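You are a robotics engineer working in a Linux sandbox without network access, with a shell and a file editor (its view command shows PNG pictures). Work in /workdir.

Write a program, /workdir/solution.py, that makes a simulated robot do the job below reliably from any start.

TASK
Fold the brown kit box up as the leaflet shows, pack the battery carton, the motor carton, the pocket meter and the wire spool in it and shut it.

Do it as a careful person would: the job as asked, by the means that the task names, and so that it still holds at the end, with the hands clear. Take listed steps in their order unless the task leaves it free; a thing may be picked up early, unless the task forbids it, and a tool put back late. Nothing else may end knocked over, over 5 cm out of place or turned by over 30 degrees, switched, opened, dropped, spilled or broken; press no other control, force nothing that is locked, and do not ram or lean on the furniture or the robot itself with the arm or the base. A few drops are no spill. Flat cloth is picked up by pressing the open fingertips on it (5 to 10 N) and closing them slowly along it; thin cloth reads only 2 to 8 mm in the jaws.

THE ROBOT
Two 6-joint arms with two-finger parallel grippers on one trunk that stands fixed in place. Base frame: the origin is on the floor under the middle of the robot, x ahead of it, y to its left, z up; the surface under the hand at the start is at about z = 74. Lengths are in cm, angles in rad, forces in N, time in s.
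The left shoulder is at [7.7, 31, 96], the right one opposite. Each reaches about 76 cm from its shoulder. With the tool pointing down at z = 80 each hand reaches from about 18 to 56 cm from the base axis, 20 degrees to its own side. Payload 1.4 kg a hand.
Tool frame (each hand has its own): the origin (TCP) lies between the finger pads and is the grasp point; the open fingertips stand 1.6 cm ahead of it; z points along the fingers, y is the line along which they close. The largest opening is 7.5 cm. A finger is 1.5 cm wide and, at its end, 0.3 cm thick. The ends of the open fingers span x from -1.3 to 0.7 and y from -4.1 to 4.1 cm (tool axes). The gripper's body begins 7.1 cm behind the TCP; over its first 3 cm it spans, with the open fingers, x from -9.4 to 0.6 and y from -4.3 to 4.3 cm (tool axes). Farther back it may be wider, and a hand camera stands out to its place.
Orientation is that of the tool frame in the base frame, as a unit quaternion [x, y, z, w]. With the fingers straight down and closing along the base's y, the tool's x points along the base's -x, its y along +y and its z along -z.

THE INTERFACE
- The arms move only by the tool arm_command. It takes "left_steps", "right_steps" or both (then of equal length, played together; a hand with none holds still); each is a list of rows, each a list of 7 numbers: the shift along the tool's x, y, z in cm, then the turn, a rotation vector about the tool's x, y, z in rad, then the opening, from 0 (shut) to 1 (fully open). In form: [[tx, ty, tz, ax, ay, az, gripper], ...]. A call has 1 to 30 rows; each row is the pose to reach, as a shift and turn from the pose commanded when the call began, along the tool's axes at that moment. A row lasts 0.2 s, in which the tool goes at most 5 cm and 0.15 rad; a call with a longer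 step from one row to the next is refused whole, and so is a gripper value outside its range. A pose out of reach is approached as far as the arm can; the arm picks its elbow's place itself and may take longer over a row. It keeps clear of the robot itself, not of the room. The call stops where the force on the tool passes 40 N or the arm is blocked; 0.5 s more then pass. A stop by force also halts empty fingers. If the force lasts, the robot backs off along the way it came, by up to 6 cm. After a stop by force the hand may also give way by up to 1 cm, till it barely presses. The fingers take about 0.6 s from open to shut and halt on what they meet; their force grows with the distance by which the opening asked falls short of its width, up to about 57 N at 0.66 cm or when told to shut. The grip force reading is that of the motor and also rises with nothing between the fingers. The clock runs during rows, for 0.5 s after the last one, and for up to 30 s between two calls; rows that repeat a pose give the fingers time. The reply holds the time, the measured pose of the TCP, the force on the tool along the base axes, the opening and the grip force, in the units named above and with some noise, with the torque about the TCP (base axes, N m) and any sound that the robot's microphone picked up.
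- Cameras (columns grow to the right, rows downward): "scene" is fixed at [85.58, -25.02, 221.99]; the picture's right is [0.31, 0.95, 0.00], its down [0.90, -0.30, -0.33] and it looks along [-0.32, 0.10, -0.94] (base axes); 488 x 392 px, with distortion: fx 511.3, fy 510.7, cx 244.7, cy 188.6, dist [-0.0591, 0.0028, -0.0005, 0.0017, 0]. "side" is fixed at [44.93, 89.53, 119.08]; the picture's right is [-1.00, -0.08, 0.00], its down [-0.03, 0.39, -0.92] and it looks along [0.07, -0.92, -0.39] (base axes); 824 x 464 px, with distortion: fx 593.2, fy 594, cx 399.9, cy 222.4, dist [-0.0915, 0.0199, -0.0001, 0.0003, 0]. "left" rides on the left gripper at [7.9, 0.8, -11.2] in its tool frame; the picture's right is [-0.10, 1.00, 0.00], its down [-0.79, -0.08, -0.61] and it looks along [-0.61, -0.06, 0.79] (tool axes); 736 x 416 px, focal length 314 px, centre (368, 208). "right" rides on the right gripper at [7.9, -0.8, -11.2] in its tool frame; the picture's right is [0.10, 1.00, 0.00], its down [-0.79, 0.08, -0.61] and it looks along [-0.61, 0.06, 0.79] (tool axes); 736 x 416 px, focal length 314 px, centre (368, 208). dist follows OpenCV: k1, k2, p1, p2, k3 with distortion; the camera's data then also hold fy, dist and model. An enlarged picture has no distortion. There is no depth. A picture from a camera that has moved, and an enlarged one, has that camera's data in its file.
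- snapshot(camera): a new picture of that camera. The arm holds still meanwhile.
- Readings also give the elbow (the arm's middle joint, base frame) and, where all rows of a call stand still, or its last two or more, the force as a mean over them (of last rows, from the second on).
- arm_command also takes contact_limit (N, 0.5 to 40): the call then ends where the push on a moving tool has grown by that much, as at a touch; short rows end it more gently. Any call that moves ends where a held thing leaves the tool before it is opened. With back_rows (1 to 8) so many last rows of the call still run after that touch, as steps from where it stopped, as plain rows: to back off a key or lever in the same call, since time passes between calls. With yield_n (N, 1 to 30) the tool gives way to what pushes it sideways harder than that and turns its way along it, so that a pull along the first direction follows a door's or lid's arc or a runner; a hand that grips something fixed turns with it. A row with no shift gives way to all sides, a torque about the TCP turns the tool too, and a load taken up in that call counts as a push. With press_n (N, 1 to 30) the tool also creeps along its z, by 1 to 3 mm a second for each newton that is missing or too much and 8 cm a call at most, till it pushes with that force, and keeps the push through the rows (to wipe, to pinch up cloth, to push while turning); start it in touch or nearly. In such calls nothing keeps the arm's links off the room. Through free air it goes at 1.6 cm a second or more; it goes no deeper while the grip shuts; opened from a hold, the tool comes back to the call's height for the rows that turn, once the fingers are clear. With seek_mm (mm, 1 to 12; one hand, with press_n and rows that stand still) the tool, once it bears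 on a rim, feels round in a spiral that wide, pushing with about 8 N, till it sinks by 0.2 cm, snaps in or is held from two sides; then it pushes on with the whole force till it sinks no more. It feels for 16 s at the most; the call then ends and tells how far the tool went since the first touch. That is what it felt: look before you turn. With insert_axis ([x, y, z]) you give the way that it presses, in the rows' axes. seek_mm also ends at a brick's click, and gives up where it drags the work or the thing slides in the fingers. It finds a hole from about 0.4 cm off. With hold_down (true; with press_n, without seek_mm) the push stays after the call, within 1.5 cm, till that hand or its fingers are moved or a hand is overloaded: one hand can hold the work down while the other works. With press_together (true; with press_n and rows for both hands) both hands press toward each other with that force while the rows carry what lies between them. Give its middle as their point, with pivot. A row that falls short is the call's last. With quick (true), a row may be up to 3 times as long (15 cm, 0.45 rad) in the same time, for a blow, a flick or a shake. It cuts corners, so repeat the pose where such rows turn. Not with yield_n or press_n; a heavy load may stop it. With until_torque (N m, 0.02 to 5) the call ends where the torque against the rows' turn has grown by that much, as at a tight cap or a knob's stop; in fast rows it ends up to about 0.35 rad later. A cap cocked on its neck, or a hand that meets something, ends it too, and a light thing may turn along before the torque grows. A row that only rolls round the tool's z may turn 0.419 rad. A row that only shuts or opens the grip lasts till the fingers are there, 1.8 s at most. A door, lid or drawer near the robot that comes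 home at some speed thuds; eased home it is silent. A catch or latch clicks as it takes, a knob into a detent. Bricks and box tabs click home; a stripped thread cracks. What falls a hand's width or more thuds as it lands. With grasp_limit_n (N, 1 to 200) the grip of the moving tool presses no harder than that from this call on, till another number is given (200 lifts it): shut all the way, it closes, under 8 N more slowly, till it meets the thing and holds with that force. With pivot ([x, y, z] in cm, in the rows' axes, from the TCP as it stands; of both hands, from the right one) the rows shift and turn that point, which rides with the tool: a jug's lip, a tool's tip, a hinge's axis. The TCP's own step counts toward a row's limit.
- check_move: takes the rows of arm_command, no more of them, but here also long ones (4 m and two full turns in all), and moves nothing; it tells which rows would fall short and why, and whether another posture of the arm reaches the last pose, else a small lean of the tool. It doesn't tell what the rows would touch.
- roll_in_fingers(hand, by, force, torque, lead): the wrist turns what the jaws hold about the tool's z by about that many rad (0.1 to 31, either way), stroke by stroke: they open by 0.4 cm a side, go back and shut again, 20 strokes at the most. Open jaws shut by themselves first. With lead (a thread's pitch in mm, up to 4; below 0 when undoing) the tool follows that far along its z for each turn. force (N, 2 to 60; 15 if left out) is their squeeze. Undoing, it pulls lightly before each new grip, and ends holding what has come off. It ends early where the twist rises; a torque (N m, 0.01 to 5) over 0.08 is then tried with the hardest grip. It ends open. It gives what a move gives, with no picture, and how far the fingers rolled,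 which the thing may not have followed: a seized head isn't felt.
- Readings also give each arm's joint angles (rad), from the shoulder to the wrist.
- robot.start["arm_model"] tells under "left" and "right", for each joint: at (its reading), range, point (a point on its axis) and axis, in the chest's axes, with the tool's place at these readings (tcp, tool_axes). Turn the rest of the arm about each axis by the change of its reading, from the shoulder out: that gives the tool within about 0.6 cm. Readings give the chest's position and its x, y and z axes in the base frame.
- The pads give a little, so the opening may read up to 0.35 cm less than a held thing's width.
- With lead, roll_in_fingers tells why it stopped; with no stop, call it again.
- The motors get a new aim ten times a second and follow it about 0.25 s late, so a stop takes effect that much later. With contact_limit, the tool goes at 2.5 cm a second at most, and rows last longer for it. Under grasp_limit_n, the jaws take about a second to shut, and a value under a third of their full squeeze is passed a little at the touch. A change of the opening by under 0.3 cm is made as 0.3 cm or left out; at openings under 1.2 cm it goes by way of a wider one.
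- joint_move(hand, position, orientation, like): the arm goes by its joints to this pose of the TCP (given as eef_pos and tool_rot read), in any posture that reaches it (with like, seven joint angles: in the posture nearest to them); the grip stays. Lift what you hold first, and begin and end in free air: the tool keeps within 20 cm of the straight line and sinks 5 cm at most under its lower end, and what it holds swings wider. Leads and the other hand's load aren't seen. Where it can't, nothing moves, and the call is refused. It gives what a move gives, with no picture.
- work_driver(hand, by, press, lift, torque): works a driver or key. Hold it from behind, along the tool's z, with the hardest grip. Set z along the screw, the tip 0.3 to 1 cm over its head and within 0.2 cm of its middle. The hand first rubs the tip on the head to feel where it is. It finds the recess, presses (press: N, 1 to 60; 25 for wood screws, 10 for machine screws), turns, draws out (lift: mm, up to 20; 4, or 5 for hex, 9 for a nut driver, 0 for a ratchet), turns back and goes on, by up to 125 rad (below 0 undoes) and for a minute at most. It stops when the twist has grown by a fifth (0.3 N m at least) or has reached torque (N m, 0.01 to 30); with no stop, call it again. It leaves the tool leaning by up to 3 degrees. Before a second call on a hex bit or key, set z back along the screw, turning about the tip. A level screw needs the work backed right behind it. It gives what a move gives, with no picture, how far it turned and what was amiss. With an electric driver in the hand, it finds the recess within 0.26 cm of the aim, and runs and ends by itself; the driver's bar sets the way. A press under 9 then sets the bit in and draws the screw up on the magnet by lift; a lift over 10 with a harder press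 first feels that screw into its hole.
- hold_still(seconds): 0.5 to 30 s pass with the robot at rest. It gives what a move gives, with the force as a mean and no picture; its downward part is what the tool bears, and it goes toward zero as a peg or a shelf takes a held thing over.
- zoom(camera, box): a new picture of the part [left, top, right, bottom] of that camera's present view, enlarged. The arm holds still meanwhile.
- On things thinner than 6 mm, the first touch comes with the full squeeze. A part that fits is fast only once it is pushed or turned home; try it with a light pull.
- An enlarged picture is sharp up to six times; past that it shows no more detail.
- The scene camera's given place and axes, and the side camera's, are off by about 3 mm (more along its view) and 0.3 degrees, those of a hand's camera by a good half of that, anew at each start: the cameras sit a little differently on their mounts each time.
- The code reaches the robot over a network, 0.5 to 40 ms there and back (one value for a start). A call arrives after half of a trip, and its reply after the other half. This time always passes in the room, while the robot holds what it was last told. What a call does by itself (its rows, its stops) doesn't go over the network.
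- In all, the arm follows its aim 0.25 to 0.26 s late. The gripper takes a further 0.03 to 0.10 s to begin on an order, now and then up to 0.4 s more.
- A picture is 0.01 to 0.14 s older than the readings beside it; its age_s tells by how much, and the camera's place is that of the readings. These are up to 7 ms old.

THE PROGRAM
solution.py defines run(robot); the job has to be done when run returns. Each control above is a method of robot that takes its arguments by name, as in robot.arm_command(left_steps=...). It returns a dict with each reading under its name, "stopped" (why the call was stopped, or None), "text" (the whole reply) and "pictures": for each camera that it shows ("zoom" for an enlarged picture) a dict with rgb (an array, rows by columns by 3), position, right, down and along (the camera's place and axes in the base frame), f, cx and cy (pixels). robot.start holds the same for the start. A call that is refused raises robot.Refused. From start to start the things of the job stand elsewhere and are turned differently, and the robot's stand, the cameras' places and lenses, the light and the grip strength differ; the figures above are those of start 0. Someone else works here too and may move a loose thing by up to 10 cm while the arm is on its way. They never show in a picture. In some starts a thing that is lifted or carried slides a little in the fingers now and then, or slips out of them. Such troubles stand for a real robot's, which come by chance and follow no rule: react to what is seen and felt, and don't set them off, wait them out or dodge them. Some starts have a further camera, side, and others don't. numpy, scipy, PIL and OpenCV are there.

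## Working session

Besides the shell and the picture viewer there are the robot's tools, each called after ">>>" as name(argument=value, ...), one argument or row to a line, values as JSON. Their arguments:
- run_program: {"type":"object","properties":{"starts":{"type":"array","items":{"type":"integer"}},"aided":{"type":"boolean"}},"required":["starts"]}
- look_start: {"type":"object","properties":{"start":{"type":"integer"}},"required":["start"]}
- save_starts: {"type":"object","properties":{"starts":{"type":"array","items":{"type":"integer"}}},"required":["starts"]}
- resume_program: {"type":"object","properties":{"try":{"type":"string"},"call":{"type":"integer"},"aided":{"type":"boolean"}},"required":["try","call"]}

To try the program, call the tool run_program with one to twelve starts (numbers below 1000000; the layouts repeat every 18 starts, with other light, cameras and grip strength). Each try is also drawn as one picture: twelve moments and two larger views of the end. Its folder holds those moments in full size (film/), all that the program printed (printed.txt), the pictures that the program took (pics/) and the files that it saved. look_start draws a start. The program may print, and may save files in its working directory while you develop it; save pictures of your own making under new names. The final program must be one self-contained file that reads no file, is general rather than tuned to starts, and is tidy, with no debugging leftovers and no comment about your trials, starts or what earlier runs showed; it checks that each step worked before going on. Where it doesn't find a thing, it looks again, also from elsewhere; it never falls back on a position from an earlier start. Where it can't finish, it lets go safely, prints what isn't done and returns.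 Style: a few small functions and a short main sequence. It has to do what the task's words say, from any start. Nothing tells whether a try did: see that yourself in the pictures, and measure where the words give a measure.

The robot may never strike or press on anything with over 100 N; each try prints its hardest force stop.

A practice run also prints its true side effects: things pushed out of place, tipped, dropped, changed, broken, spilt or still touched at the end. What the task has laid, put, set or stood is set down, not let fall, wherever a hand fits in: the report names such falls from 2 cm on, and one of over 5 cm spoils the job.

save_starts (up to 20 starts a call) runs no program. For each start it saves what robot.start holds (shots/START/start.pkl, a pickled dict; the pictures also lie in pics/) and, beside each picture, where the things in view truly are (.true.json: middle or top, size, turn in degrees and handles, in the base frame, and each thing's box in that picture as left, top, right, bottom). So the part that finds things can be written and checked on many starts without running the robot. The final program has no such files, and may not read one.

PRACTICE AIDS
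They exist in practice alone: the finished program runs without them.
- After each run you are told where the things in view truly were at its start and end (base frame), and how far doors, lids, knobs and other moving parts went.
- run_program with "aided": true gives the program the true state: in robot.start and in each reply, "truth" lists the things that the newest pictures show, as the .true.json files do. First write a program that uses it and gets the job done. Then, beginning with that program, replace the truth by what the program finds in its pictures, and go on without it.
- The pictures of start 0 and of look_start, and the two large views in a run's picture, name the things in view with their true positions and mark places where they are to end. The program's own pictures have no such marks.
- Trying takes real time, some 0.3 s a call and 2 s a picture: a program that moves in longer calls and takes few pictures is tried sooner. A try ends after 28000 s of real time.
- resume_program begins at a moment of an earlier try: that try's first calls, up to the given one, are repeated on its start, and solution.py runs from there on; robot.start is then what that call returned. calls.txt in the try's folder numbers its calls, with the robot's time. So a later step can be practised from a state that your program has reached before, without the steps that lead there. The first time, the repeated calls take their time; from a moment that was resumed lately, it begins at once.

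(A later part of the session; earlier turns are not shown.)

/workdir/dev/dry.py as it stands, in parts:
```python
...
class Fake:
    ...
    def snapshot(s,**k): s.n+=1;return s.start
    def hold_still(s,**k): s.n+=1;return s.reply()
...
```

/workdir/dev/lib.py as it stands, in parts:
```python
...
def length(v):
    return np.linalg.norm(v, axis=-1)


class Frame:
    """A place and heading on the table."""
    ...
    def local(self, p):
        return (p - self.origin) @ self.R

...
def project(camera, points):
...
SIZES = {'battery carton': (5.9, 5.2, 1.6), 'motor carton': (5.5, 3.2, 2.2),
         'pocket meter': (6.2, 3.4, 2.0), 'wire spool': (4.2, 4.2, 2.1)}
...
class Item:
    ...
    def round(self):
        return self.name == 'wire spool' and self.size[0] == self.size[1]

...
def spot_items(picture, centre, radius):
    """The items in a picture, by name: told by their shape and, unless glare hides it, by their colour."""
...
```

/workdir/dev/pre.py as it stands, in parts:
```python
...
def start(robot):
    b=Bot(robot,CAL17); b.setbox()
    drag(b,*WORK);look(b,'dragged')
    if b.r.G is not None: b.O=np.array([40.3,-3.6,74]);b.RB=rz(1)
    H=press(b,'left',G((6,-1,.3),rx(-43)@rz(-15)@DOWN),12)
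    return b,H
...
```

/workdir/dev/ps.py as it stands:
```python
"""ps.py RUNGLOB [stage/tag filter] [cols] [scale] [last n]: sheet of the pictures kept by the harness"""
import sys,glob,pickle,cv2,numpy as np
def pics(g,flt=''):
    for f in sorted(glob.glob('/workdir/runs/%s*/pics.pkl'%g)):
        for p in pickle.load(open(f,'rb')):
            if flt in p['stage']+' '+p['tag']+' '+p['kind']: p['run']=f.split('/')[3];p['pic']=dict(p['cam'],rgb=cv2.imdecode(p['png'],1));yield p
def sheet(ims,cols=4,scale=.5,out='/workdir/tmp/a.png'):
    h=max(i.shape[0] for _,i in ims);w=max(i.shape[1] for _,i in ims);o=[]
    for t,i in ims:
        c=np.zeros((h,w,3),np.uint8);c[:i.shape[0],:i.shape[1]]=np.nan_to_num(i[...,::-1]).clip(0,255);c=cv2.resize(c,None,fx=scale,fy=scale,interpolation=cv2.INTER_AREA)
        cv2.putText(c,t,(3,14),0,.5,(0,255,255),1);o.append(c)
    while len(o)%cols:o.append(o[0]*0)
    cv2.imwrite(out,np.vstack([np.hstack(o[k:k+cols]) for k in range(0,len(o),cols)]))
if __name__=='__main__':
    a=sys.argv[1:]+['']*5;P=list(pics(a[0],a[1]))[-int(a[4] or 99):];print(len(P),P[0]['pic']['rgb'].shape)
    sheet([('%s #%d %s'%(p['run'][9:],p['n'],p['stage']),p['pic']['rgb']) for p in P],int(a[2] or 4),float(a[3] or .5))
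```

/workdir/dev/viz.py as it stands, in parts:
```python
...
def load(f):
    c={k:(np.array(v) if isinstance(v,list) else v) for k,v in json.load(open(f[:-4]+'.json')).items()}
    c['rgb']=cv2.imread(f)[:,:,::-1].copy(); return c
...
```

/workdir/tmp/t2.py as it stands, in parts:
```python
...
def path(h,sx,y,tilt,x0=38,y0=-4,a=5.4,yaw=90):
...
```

View /workdir/tmp/a.png

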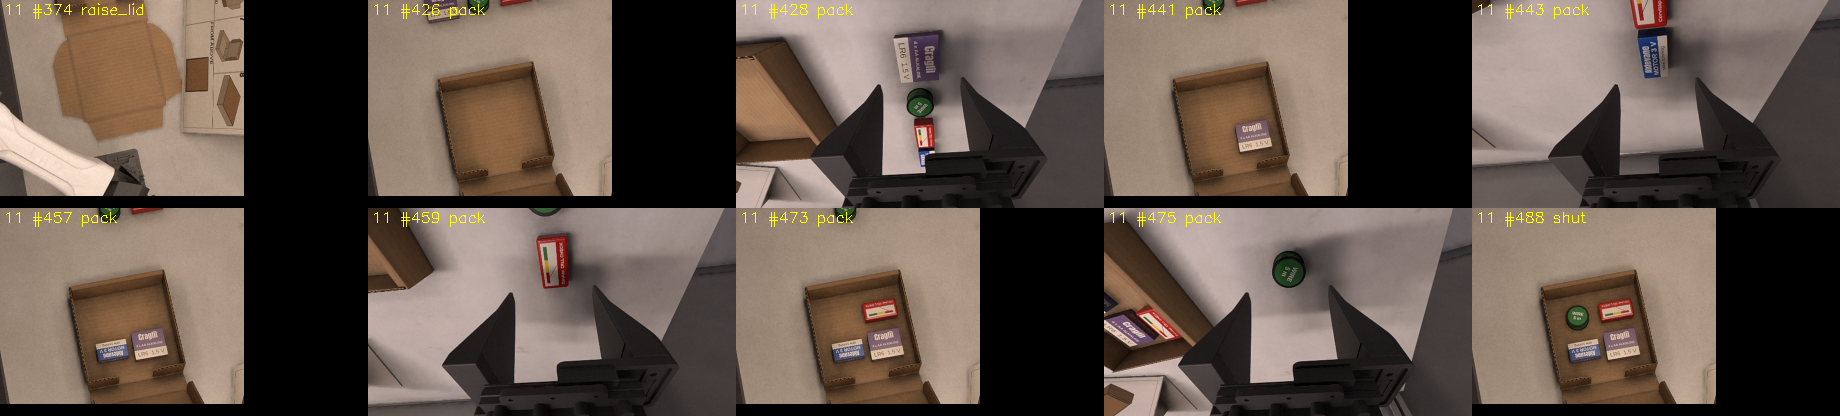

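```bash
cd /workdir && cat > dev/w3.py <<'EOF'
import sys;sys.path.insert(0,'/workdir/dev')
from lib import *
import ps,time
for p in ps.pics(sys.argv[1],'scene'):
    if p['stage'] not in('pack','shut'): continue
    box=Frame(*p['box']);F=spot_items(p['pic'],box.origin,7)
    print(p['n'],{n[:4]:(box.local(i.frame.origin)[:2]).round(1).tolist() for n,i in F.items()},'| true',{n[:4]:box.local(np.array(p['truth'][n]['centre']))[:2].round(1).tolist() for n in SIZES if length(box.local(np.array(p['truth'][n]['centre'])))<10})
EOF
python3 dev/w3.py 091
```

```text
426 {} | true {}
441 {'batt': [3.6, -2.7]} | true {'batt': [3.6, -3.1]}
457 {'moto': [-3.2, -3.0], 'batt': [3.8, -3.0]} | true {'batt': [3.6, -3.1], 'moto': [-3.3, -3.1]}
473 {'pock': [4.0, 3.5], 'moto': [-3.2, -2.9], 'batt': [3.6, -3.1]} | true {'batt': [3.6, -3.1], 'moto': [-3.3, -3.1], 'pock': [3.9, 3.5]}
488 {'wire': [-3.3, 3.6], 'pock': [4.0, 3.5], 'batt': [3.6, -2.7], 'moto': [-3.2, -2.9]} | true {'batt': [3.6, -3.1], 'moto': [-3.3, -3.1], 'pock': [3.9, 3.5], 'wire': [-3.3, 3.4]}
```

```bash
cd /workdir && grep -h "heard\|click" runs/0[6-9]*/log.txt runs/0[6-9]*/printed.txt 2>/dev/null | sed -E 's/^#[0-9]+//' | cut -c1-200 | sort | uniq -c | sort -rn | head -20; grep -h "!!" runs/08*/log.txt | sed -E 's/^#[0-9]+//; s/[0-9.]+/N/g' | cut -c1-220 | sort | uniq -c | sort -rn | head -20; ./V 089_start3 . 220 22
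```

```text
      2  !! ['heard: click, click'] None
      1  ['heard: click, click']
      1  !! ['heard: thud, thud'] None
      4  !! ['stopped in row N (right hand): the held thing left the tool; the commanded pose is now the measured one'] stopped in row N (right hand): the held thing left the tool; the commanded pose is now the measured one
      3  !! ['stopped in row N (right hand): the force on the tool passed its limit at N N (the readings are from after the stop); the commanded pose is now the me'] stopped in row N (right hand): the force on the tool passed it
      1  !! ['stopped in row N (left hand): the force on the tool passed its limit at N N (the readings are from after the stop); the commanded pose is now the me'] stopped in row N (left hand): the force on the tool passed its 
      1  !! ['heard: thud, thud'] None
      1  !! ['heard: click, click'] None
      1  !! ["left hand out of reach, approached as far as the arm can: row N (row N: the arm would meet the robot's body; short by N cm and N rad)"] None
--- 089_start3
#119 carry:872  |l g6.38 47.7,29.8,4.7 e-0.3,-0.2,-0.4 F0,-1,-1
#120 find_items:760  |l g6.38 47.6,29.9,8.7 e-0.3,-0.1,-0.3 F-3,0,-1
#121 find_items:760  |l g6.38 25.1,50.9,20.0 e0.1,-0.1,0.0 F2,1,0
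#123 move_item:827  |l g7.26 42.9,9.0,7.8 e-0.1,0.1,0.1 F-3,0,-0
#125 grasp:844  |l g5.66 43.0,9.2,4.0 e0.1,0.0,0.1 F-2,1,0
#126 grasp:846  |l g5.66 43.0,9.0,1.4 e0.2,-0.2,0.2 F0,0,1
#127 grasp:849  |l g3.15 43.1,8.9,1.4 e0.2,-0.2,0.2 F0,0,1
#128 grasp:851  moto@42.6,9.0,3.5 y-164 t1 |l g3.15 42.6,9.2,3.8 e-0.3,0.1,-0.4 F-1,0,-2
#129 carry:867  moto@41.1,29.5,3.6 y180 t1 |l g3.15 41.0,29.9,4.0 e0.0,-0.1,-0.2 F7,-1,-2
#130 carry:869  moto@41.1,29.5,1.1 y180 t0 |l g3.15 41.1,29.9,1.3 e0.1,-0.1,0.2 F0,-1,5
#131 carry:871  |l g4.45 41.0,29.9,1.0 e0.0,-0.1,-0.1 F0,0,1
#132 carry:872  |l g4.45 40.9,29.9,4.9 e-0.1,-0.1,-0.2 F0,0,-3
#133 find_items:760  |l g4.45 40.9,30.0,8.8 e0.0,0.0,-0.2 F-3,0,-2
#134 find_items:760  |l g4.45 25.2,51.1,20.1 e0.2,0.1,0.1 F1,2,0
#136 move_item:827  |l g7.49 55.9,24.8,8.4 e0.6,-0.1,0.8 F-17,3,1
#138 move_item:827  |l g7.49 56.5,24.7,7.8 e1.3,-0.2,0.3 F2,0,-1
#139 move_item:827  |l g7.49 61.7,22.7,7.6 e0.0,0.0,0.0 F-15,4,-0
#141 move_item:827  |l g7.49 61.9,22.9,7.6 e0.1,-0.1,0.1 F-10,3,-0
#142 !!  row 12 (left hand): the force on the tool passed its limit at 40 N (the readings are from after the stop)
#142 move_item:827  |l g7.49 58.0,24.6,6.6 e0.0,0.0,0.0 F11,-3,0
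== FAIL clear_table Trouble('stopped in row 12 (left hand): the force on the tool passed its limit at 40 N (the readings are from after the stop)
== END BW=0 FW=0 IW=0 LBE=0 LFE=0 LLWg=0 LS=0 L=0 LF=0 RBE=0 RFE=0 RLWg=0 RS=0 WT=-0
```

```bash
cd /workdir && cat > dev/w4.py <<'EOF'
import sys;sys.path.insert(0,'/workdir/dev')
from lib import *
import ps
ims=[]
for p in ps.pics('089_start3',''):
    if p['n']<123: continue
    im=p['pic']['rgb'].copy()
    for n in SIZES:
        u=project(p['pic'],np.array(p['truth'][n]['centre']));cv2.circle(im,tuple(int(v) for v in u.clip(-999,999)),6,(255,255,0),2)
    print(p['n'],p['kind'],p['fresh'][:6],np.round(p['pic']['position'],1),np.round(p['pic']['along'],2),{n[:3]:np.round(p['truth'][n]['centre'],1).tolist() for n in SIZES})
    ims.append(('#%d'%p['n'],im))
ps.sheet(ims,2,.8)
EOF
python3 dev/w4.py; grep -n "^13[4-9]\|^14[0-3]" runs/089_start3/calls.txt | cut -c1-200; ls runs/089_start3/film
```

```text
124 left ['box', 'battery carton', 'inside', 'motor carton', 'pocket meter', 'wire spool'] [34.8  7.6 94. ] [ 0.61  0.11 -0.79] {'bat': [47.9, 29.4, 74.8], 'mot': [42.9, 8.9, 75.1], 'poc': [55.2, 16.1, 75.0], 'wir': [55.1, 24.9, 75.0]}
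135 scene ['box', 'battery carton', 'inside', 'motor carton', 'pocket meter', 'wire spool'] [ 67.7 -26.7 186.1] [-0.17  0.14 -0.98] {'bat': [47.9, 29.4, 74.8], 'mot': [41.1, 29.5, 75.1], 'poc': [55.2, 16.1, 75.0], 'wir': [55.1, 24.9, 75.0]}
137 left ['box', 'battery carton', 'inside', 'motor carton', 'pocket meter', 'wire spool'] [48.7 29.5 94.4] [ 0.54 -0.35 -0.77] {'bat': [47.9, 29.4, 74.8], 'mot': [41.1, 29.5, 75.1], 'poc': [55.2, 16.1, 75.0], 'wir': [55.1, 24.9, 75.0]}
140 left ['box', 'battery carton', 'inside', 'motor carton', 'pocket meter', 'wire spool'] [65.  27.7 95.1] [-0.26 -0.4  -0.88] {'bat': [47.9, 29.4, 74.8], 'mot': [41.1, 29.5, 75.1], 'poc': [55.2, 16.1, 75.0], 'wir': [55.1, 24.9, 75.0]}
134:134 186.2 s arm_command
135:135 186.2 s zoom
136:136 190.1 s arm_command
137:137 190.1 s snapshot
138:138 193.3 s arm_command
139:139 196.8 s arm_command
140:140 196.8 s snapshot
141:141 198.0 s arm_command
142:142 201.1 s arm_command
00_0s.png
01_12s.png
02_33s.png
03_48s.png
04_66s.png
05_81s.png
06_100s.png
07_116s.png
08_140s.png
09_158s.png
10_190s.png
11_201s.png
```

View /workdir/tmp/a.png

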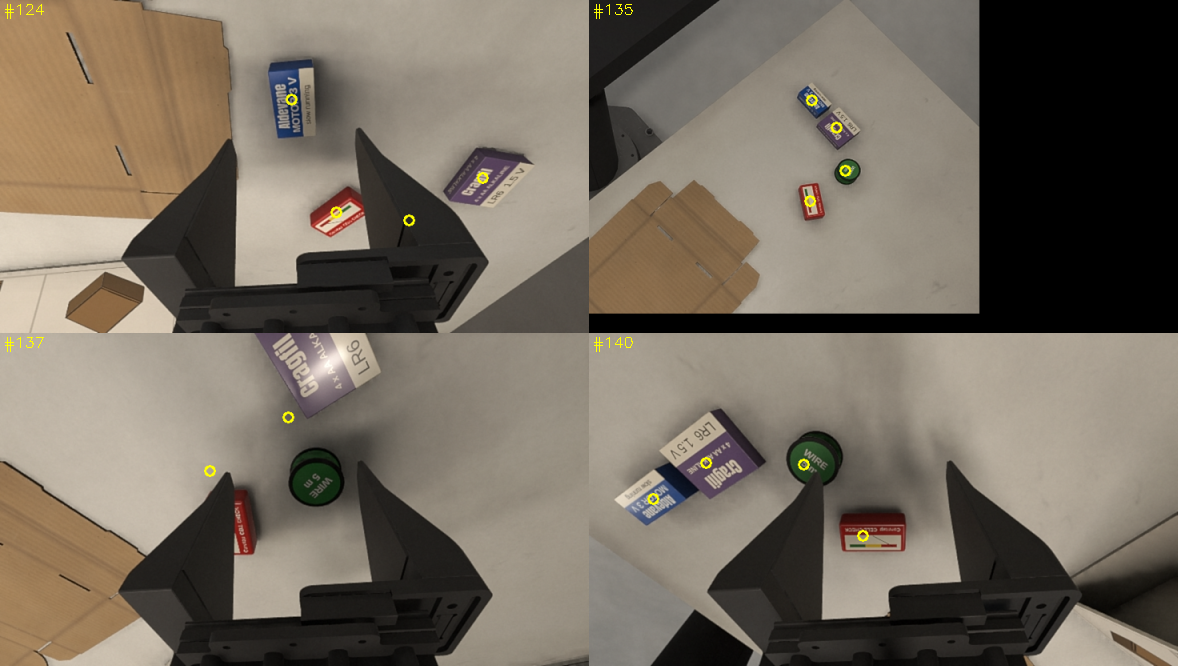

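```bash
cd /workdir && python3 -c "
import cv2,numpy as np,glob,json
a=[cv2.imread('runs/089_start3/film/'+n) for n in ('10_190s.png','11_201s.png')]
print(a[0].shape);cv2.imwrite('tmp/a.png',cv2.resize(np.hstack(a),None,fx=1.5,fy=1.5))
for f in sorted(glob.glob('runs/089_start3/pics/*left*.json'))[-6:]:
    if 'true' not in f: print(f,json.load(open(f)))
"; ls runs/089_start3/pics | tail -12
```

```text
(400, 640, 3)
runs/089_start3/pics/059_left.json {'position': [46.98, 11.7, 96.76], 'right': [0.9935, -0.0062, 0.1133], 'down': [-0.1024, -0.4767, 0.873], 'along': [0.0486, -0.879, -0.4743], 'f': 314.4, 'cx': 368.0, 'cy': 208.0, 'age_s': 0.038}
runs/089_start3/pics/063_left.json {'position': [26.02, -5.76, 103.4], 'right': [-0.1204, 0.9526, -0.2793], 'down': [0.7579, 0.2699, 0.5939], 'along': [0.6411, -0.1401, -0.7545], 'f': 314.4, 'cx': 368.0, 'cy': 208.0, 'age_s': 0.048}
runs/089_start3/pics/130_left.json {'position': [40.12, 26.18, 93.99], 'right': [0.936, -0.3354, 0.1068], 'down': [-0.3231, -0.6987, 0.6383], 'along': [-0.1395, -0.632, -0.7624], 'f': 314.4, 'cx': 368.0, 'cy': 208.0, 'age_s': 0.028}
runs/089_start3/pics/147_left.json {'position': [33.84, 7.17, 93.84], 'right': [-0.1654, 0.9824, -0.0873], 'down': [0.7232, 0.181, 0.6664], 'along': [0.6705, 0.0471, -0.7404], 'f': 314.4, 'cx': 368.0, 'cy': 208.0, 'age_s': 0.036}
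runs/089_start3/pics/162_left.json {'position': [48.2, 29.1, 93.8], 'right': [0.5625, 0.8258, 0.0398], 'down': [0.5592, -0.4156, 0.7173], 'along': [0.6089, -0.3813, -0.6956], 'f': 314.4, 'cx': 368.0, 'cy': 208.0, 'age_s': 0.049}
runs/089_start3/pics/165_left.json {'position': [63.72, 27.17, 95.92], 'right': [0.8436, -0.5277, 0.099], 'down': [-0.5096, -0.729, 0.457], 'along': [-0.169, -0.4361, -0.8839], 'f': 314.4, 'cx': 368.0, 'cy': 208.0, 'age_s': 0.029}
130_left.json
130_left.png
144_zoom.json
144_zoom.png
147_left.json
147_left.png
159_zoom.json
159_zoom.png
162_left.json
162_left.png
165_left.json
165_left.png
```

View /workdir/tmp/a.png

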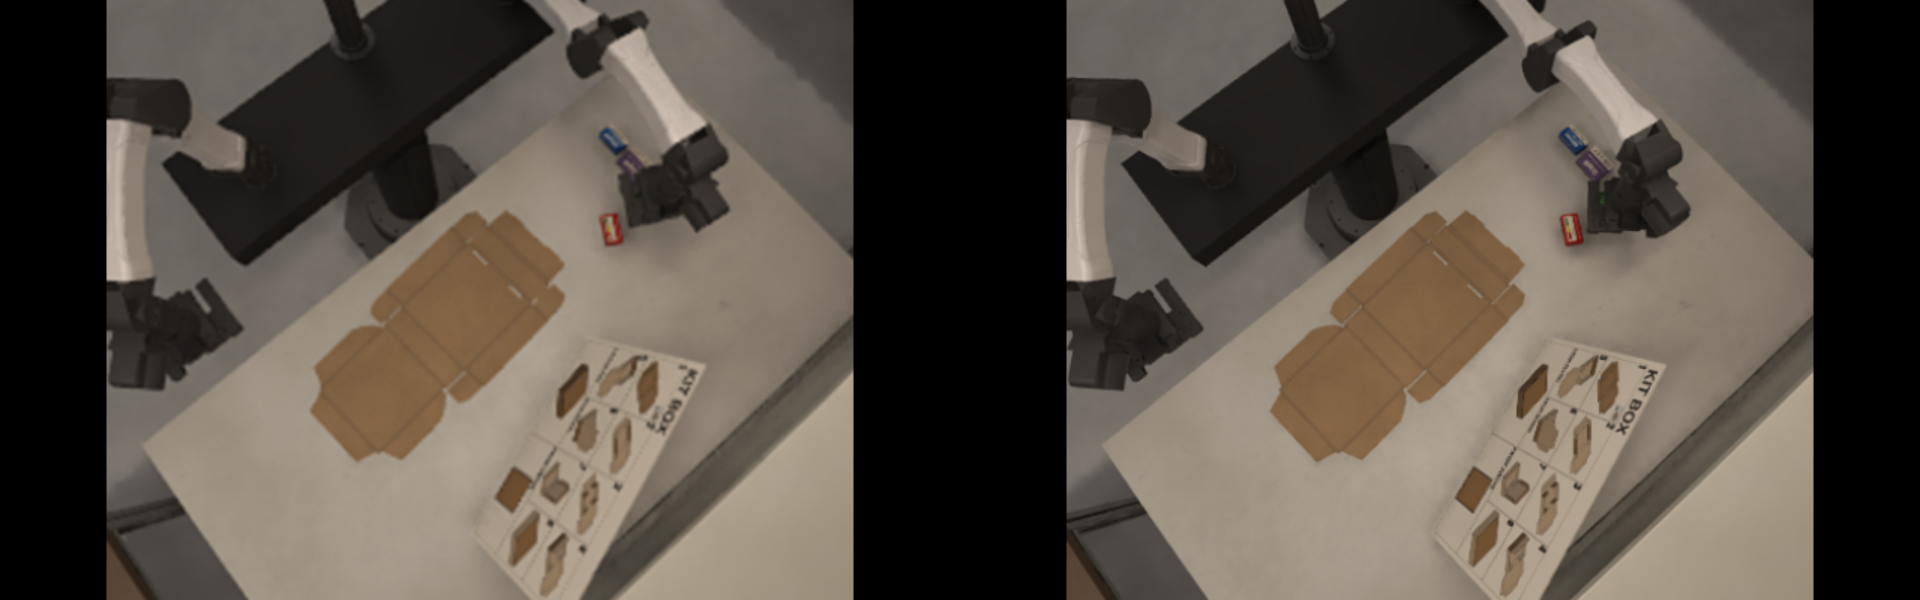

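```bash
cd /workdir && cat > solution.py <<'EOF'
import numpy as np,cv2
def run(robot):
    ims=[];r=robot.start
    for k in range(4):
        print(r['time_s'],r['left_eef_pos'],r['left_joint angles'],r['left_contact_force'],r['left_moment'])
        s=robot.snapshot(camera='left');p=s['pictures']['left'];ims.append(p['rgb']);print('  ',p['position'],p['along'],p.get('age_s'))
        r=robot.hold_still(seconds=0.5)
    print(robot.start['text'][:1500])
    cv2.imwrite('four.png',np.vstack([np.hstack(ims[:2]),np.hstack(ims[2:])])[...,::-1])
EOF
```

```text
(no output)
```

>>> resume_program(
  try="089_start3",
  call=136,
)

```text
start 3: the program ran to its end; ended at 194 s after 8 calls; force stops 0; side effects: none; picture: runs/092_start3/film.png
truly, at the start (base frame, cm): brown kit box middle [48.1, -15.3, 74.1], turned -175.0 degrees; battery carton middle [38.4, 19.2, 74.8], turned 78.0 degrees; brown kit box inside top [48.1, -15.5, 74.3], turned -175.0 degrees; motor carton middle [42.7, 9.0, 75.1], turned -166.0 degrees; pocket meter middle [55.1, 16.1, 75.0], turned 149.0 degrees; wire spool middle [55.1, 24.9, 75.0], turned -73.0 degrees; brown kit box right front ear middle [36.0, -4.6, 74.1], turned to -0.0 degrees (shut 90.0, open 0.0); brown kit box right side middle [37.0, -16.3, 74.1], turned to 0.0 degrees (shut 90.0, open 0.0); brown kit box front wall middle [47.0, -3.8, 74.1], turned to -0.0 degrees (shut 90.0, open 0.0); brown kit box wall top middle [46.8, -1.1, 74.1], turned to -0.0 degrees (shut 90.0, open 0.0); brown kit box inner wall middle [46.5, 1.6, 74.1], turned to 0.0 degrees (shut 90.0, open 0.0); brown kit box right back ear middle [38.1, -27.8, 74.1], turned to 0.0 degrees (shut 90.0, open 0.0); brown kit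 box back wall middle [49.1, -26.8, 74.1], turned to -0.0 degrees (shut 90.0, open 0.0); brown kit box left front ear middle [58.0, -2.6, 74.1], turned to -0.0 degrees (shut 90.0, open 0.0); brown kit box left side middle [59.1, -14.3, 74.1], turned to 0.0 degrees (shut 90.0, open 0.0); brown kit box right lid wing middle [40.1, -39.1, 74.1], turned to 0.0 degrees (shut 90.0, open 0.0)
truly, at the end (base frame, cm): brown kit box middle [48.1, -15.3, 74.1], turned -175.0 degrees; battery carton middle [47.9, 29.5, 74.8], turned 179.0 degrees; brown kit box inside top [48.1, -15.5, 74.3], turned -175.0 degrees; motor carton middle [41.1, 29.7, 75.1], turned 179.0 degrees; pocket meter middle [55.1, 16.1, 75.0], turned 149.0 degrees; wire spool middle [55.1, 24.9, 75.0], turned -73.0 degrees; brown kit box inner wall middle [46.5, 1.6, 74.1], turned to 0.0 degrees (shut 90.0, open 0.0); brown kit box wall top middle [46.8, -1.1, 74.1], turned to -0.0 degrees (shut 90.0, open 0.0); brown kit box left front ear middle [58.0, -2.6, 74.1], turned to -0.0 degrees (shut 90.0, open 0.0); brown kit box right lid wing middle [40.1, -39.1, 74.1], turned to 0.0 degrees (shut 90.0, open 0.0); brown kit box front wall middle [47.0, -3.8, 74.1], turned to -0.0 degrees (shut 90.0, open 0.0); brown kit box lid flap middle [51.0, -48.4, 74.1], turned to 0.0 degrees (shut 90.0, open 0.0); brown kit box right back ear middle [38.1, -27.8, 74.1], turned to 0.0 degrees (shut 90.0, open 0.0); brown kit box right front ear middle [36.0, -4.6, 74.1], turned to -0.0 degrees (shut 90.0, open 0.0); brown kit box lid middle [50.1, -37.9, 74.1], turned to 0.0 degrees (shut 90.0, open 0.0); brown kit box left side middle [59.1, -14.3, 74.1], turned to 0.0 degrees (shut 90.0, open 0.0)
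truly, parts that move: brown kit box right front ear turns from 90 (shut) to 0 (open) degrees: -0 at the start, -0 to -0 on the way, -0 at the end; brown kit box right side turns from 90 (shut) to 0 (open) degrees: 0 at the start, 0 to 0 on the way, 0 at the end; brown kit box front wall turns from 90 (shut) to 0 (open) degrees: -0 at the start, -0 to -0 on the way, -0 at the end; brown kit box wall top turns from 90 (shut) to 0 (open) degrees: -0 at the start, -0 to -0 on the way, -0 at the end; brown kit box inner wall turns from 90 (shut) to 0 (open) degrees: 0 at the start, 0 to 0 on the way, 0 at the end; brown kit box right back ear turns from 90 (shut) to 0 (open) degrees: 0 at the start, 0 to 0 on the way, 0 at the end; brown kit box back wall turns from 90 (shut) to 0 (open) degrees: -0 at the start, -0 to -0 on the way, -0 at the end; brown kit box left front ear turns from 90 (shut) to 0 (open) degrees: -0 at the start, -0 to -0 on the way, -0 at the end
190.1 [56.19, 24.13, 83.89] [0.138, 1.138, 0.0, 0.627, 1.234, 1.543, -0.361] [-16.7, 2.4, 0.3] [-0.01, -0.06, -0.04]
   [48.2  29.08 93.81] [ 0.609  -0.3811 -0.6957] 0.049
191.1 [55.34, 24.33, 82.5] [0.136, 1.161, 0.0, 0.639, 1.246, 1.543, -0.361] [-8.3, 0.7, -2.7] [0.01, -0.04, 0.01]
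   [47.76 29.23 92.93] [ 0.576  -0.3754 -0.7261] 0.021
192.2 [55.57, 24.29, 82.68] [0.136, 1.161, 0.0, 0.63, 1.244, 1.543, -0.361] [-8.1, 1.3, -2.3] [-0.01, -0.05, 0.03]
   [47.88 29.22 93.04] [ 0.5825 -0.3765 -0.7204] 0.05
193.2 [55.57, 24.29, 82.69] [0.136, 1.161, 0.0, 0.63, 1.244, 1.543, -0.361] [-8.2, 0.9, -1.5] [-0.03, -0.07, 0.0]
   [47.89 29.22 93.05] [ 0.5827 -0.3765 -0.7202] 0.035
time_s: 190.1
left_eef_pos: [56.19, 24.13, 83.89]
left_tool_rot: [0.247, 0.966, -0.006, 0.073]
left_contact_force: [-16.7, 2.4, 0.3]
left_moment: [-0.01, -0.06, -0.04]
left_finger_gap: 7.49
left_finger_force: 0.0
left_joint angles: [0.138, 1.138, 0.0, 0.627, 1.234, 1.543, -0.361]
left_elbow: [31.7, 26.39, 107.1]
right_eef_pos: [24.94, -50.85, 95.58]
right_tool_rot: [0.0, 0.999, 0.013, -0.038]
right_contact_force: [0.0, -0.9, -0.8]
right_moment: [-0.02, -0.05, 0.0]
right_finger_gap: 7.49
right_finger_force: 0.0
right_joint angles: [-0.714, 0.229, 0.0, 1.684, 1.304, 1.6, -0.712]
right_elbow: [12.0, -35.21, 121.69]
left joints allow a turn about the tool's z of: [1.745, -2.443]
chest position: [0.01, 0.0, 96.01]
chest axes: [[1.0, -0.0001, 0.0001], [0.0001, 1.0, 0.0], [-0.0001, 0.0, 1.0]]
```

```bash
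cd /workdir && cat runs/092_start3/printed.txt; cp runs/092_start3/four.png tmp/a.png
```

```text
190.1 [56.19, 24.13, 83.89] [0.138, 1.138, 0.0, 0.627, 1.234, 1.543, -0.361] [-16.7, 2.4, 0.3] [-0.01, -0.06, -0.04]
   [48.2  29.08 93.81] [ 0.609  -0.3811 -0.6957] 0.049
191.1 [55.34, 24.33, 82.5] [0.136, 1.161, 0.0, 0.639, 1.246, 1.543, -0.361] [-8.3, 0.7, -2.7] [0.01, -0.04, 0.01]
   [47.76 29.23 92.93] [ 0.576  -0.3754 -0.7261] 0.021
192.2 [55.57, 24.29, 82.68] [0.136, 1.161, 0.0, 0.63, 1.244, 1.543, -0.361] [-8.1, 1.3, -2.3] [-0.01, -0.05, 0.03]
   [47.88 29.22 93.04] [ 0.5825 -0.3765 -0.7204] 0.05
193.2 [55.57, 24.29, 82.69] [0.136, 1.161, 0.0, 0.63, 1.244, 1.543, -0.361] [-8.2, 0.9, -1.5] [-0.03, -0.07, 0.0]
   [47.89 29.22 93.05] [ 0.5827 -0.3765 -0.7202] 0.035
time_s: 190.1
left_eef_pos: [56.19, 24.13, 83.89]
left_tool_rot: [0.247, 0.966, -0.006, 0.073]
left_contact_force: [-16.7, 2.4, 0.3]
left_moment: [-0.01, -0.06, -0.04]
left_finger_gap: 7.49
left_finger_force: 0.0
left_joint angles: [0.138, 1.138, 0.0, 0.627, 1.234, 1.543, -0.361]
left_elbow: [31.7, 26.39, 107.1]
right_eef_pos: [24.94, -50.85, 95.58]
right_tool_rot: [0.0, 0.999, 0.013, -0.038]
right_contact_force: [0.0, -0.9, -0.8]
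right_moment: [-0.02, -0.05, 0.0]
right_finger_gap: 7.49
right_finger_force: 0.0
right_joint angles: [-0.714, 0.229, 0.0, 1.684, 1.304, 1.6, -0.712]
right_elbow: [12.0, -35.21, 121.69]
left joints allow a turn about the tool's z of: [1.745, -2.443]
chest position: [0.01, 0.0, 96.01]
chest axes: [[1.0, -0.0001, 0.0001], [0.0001, 1.0, 0.0], [-0.0001, 0.0, 1.0]]
```

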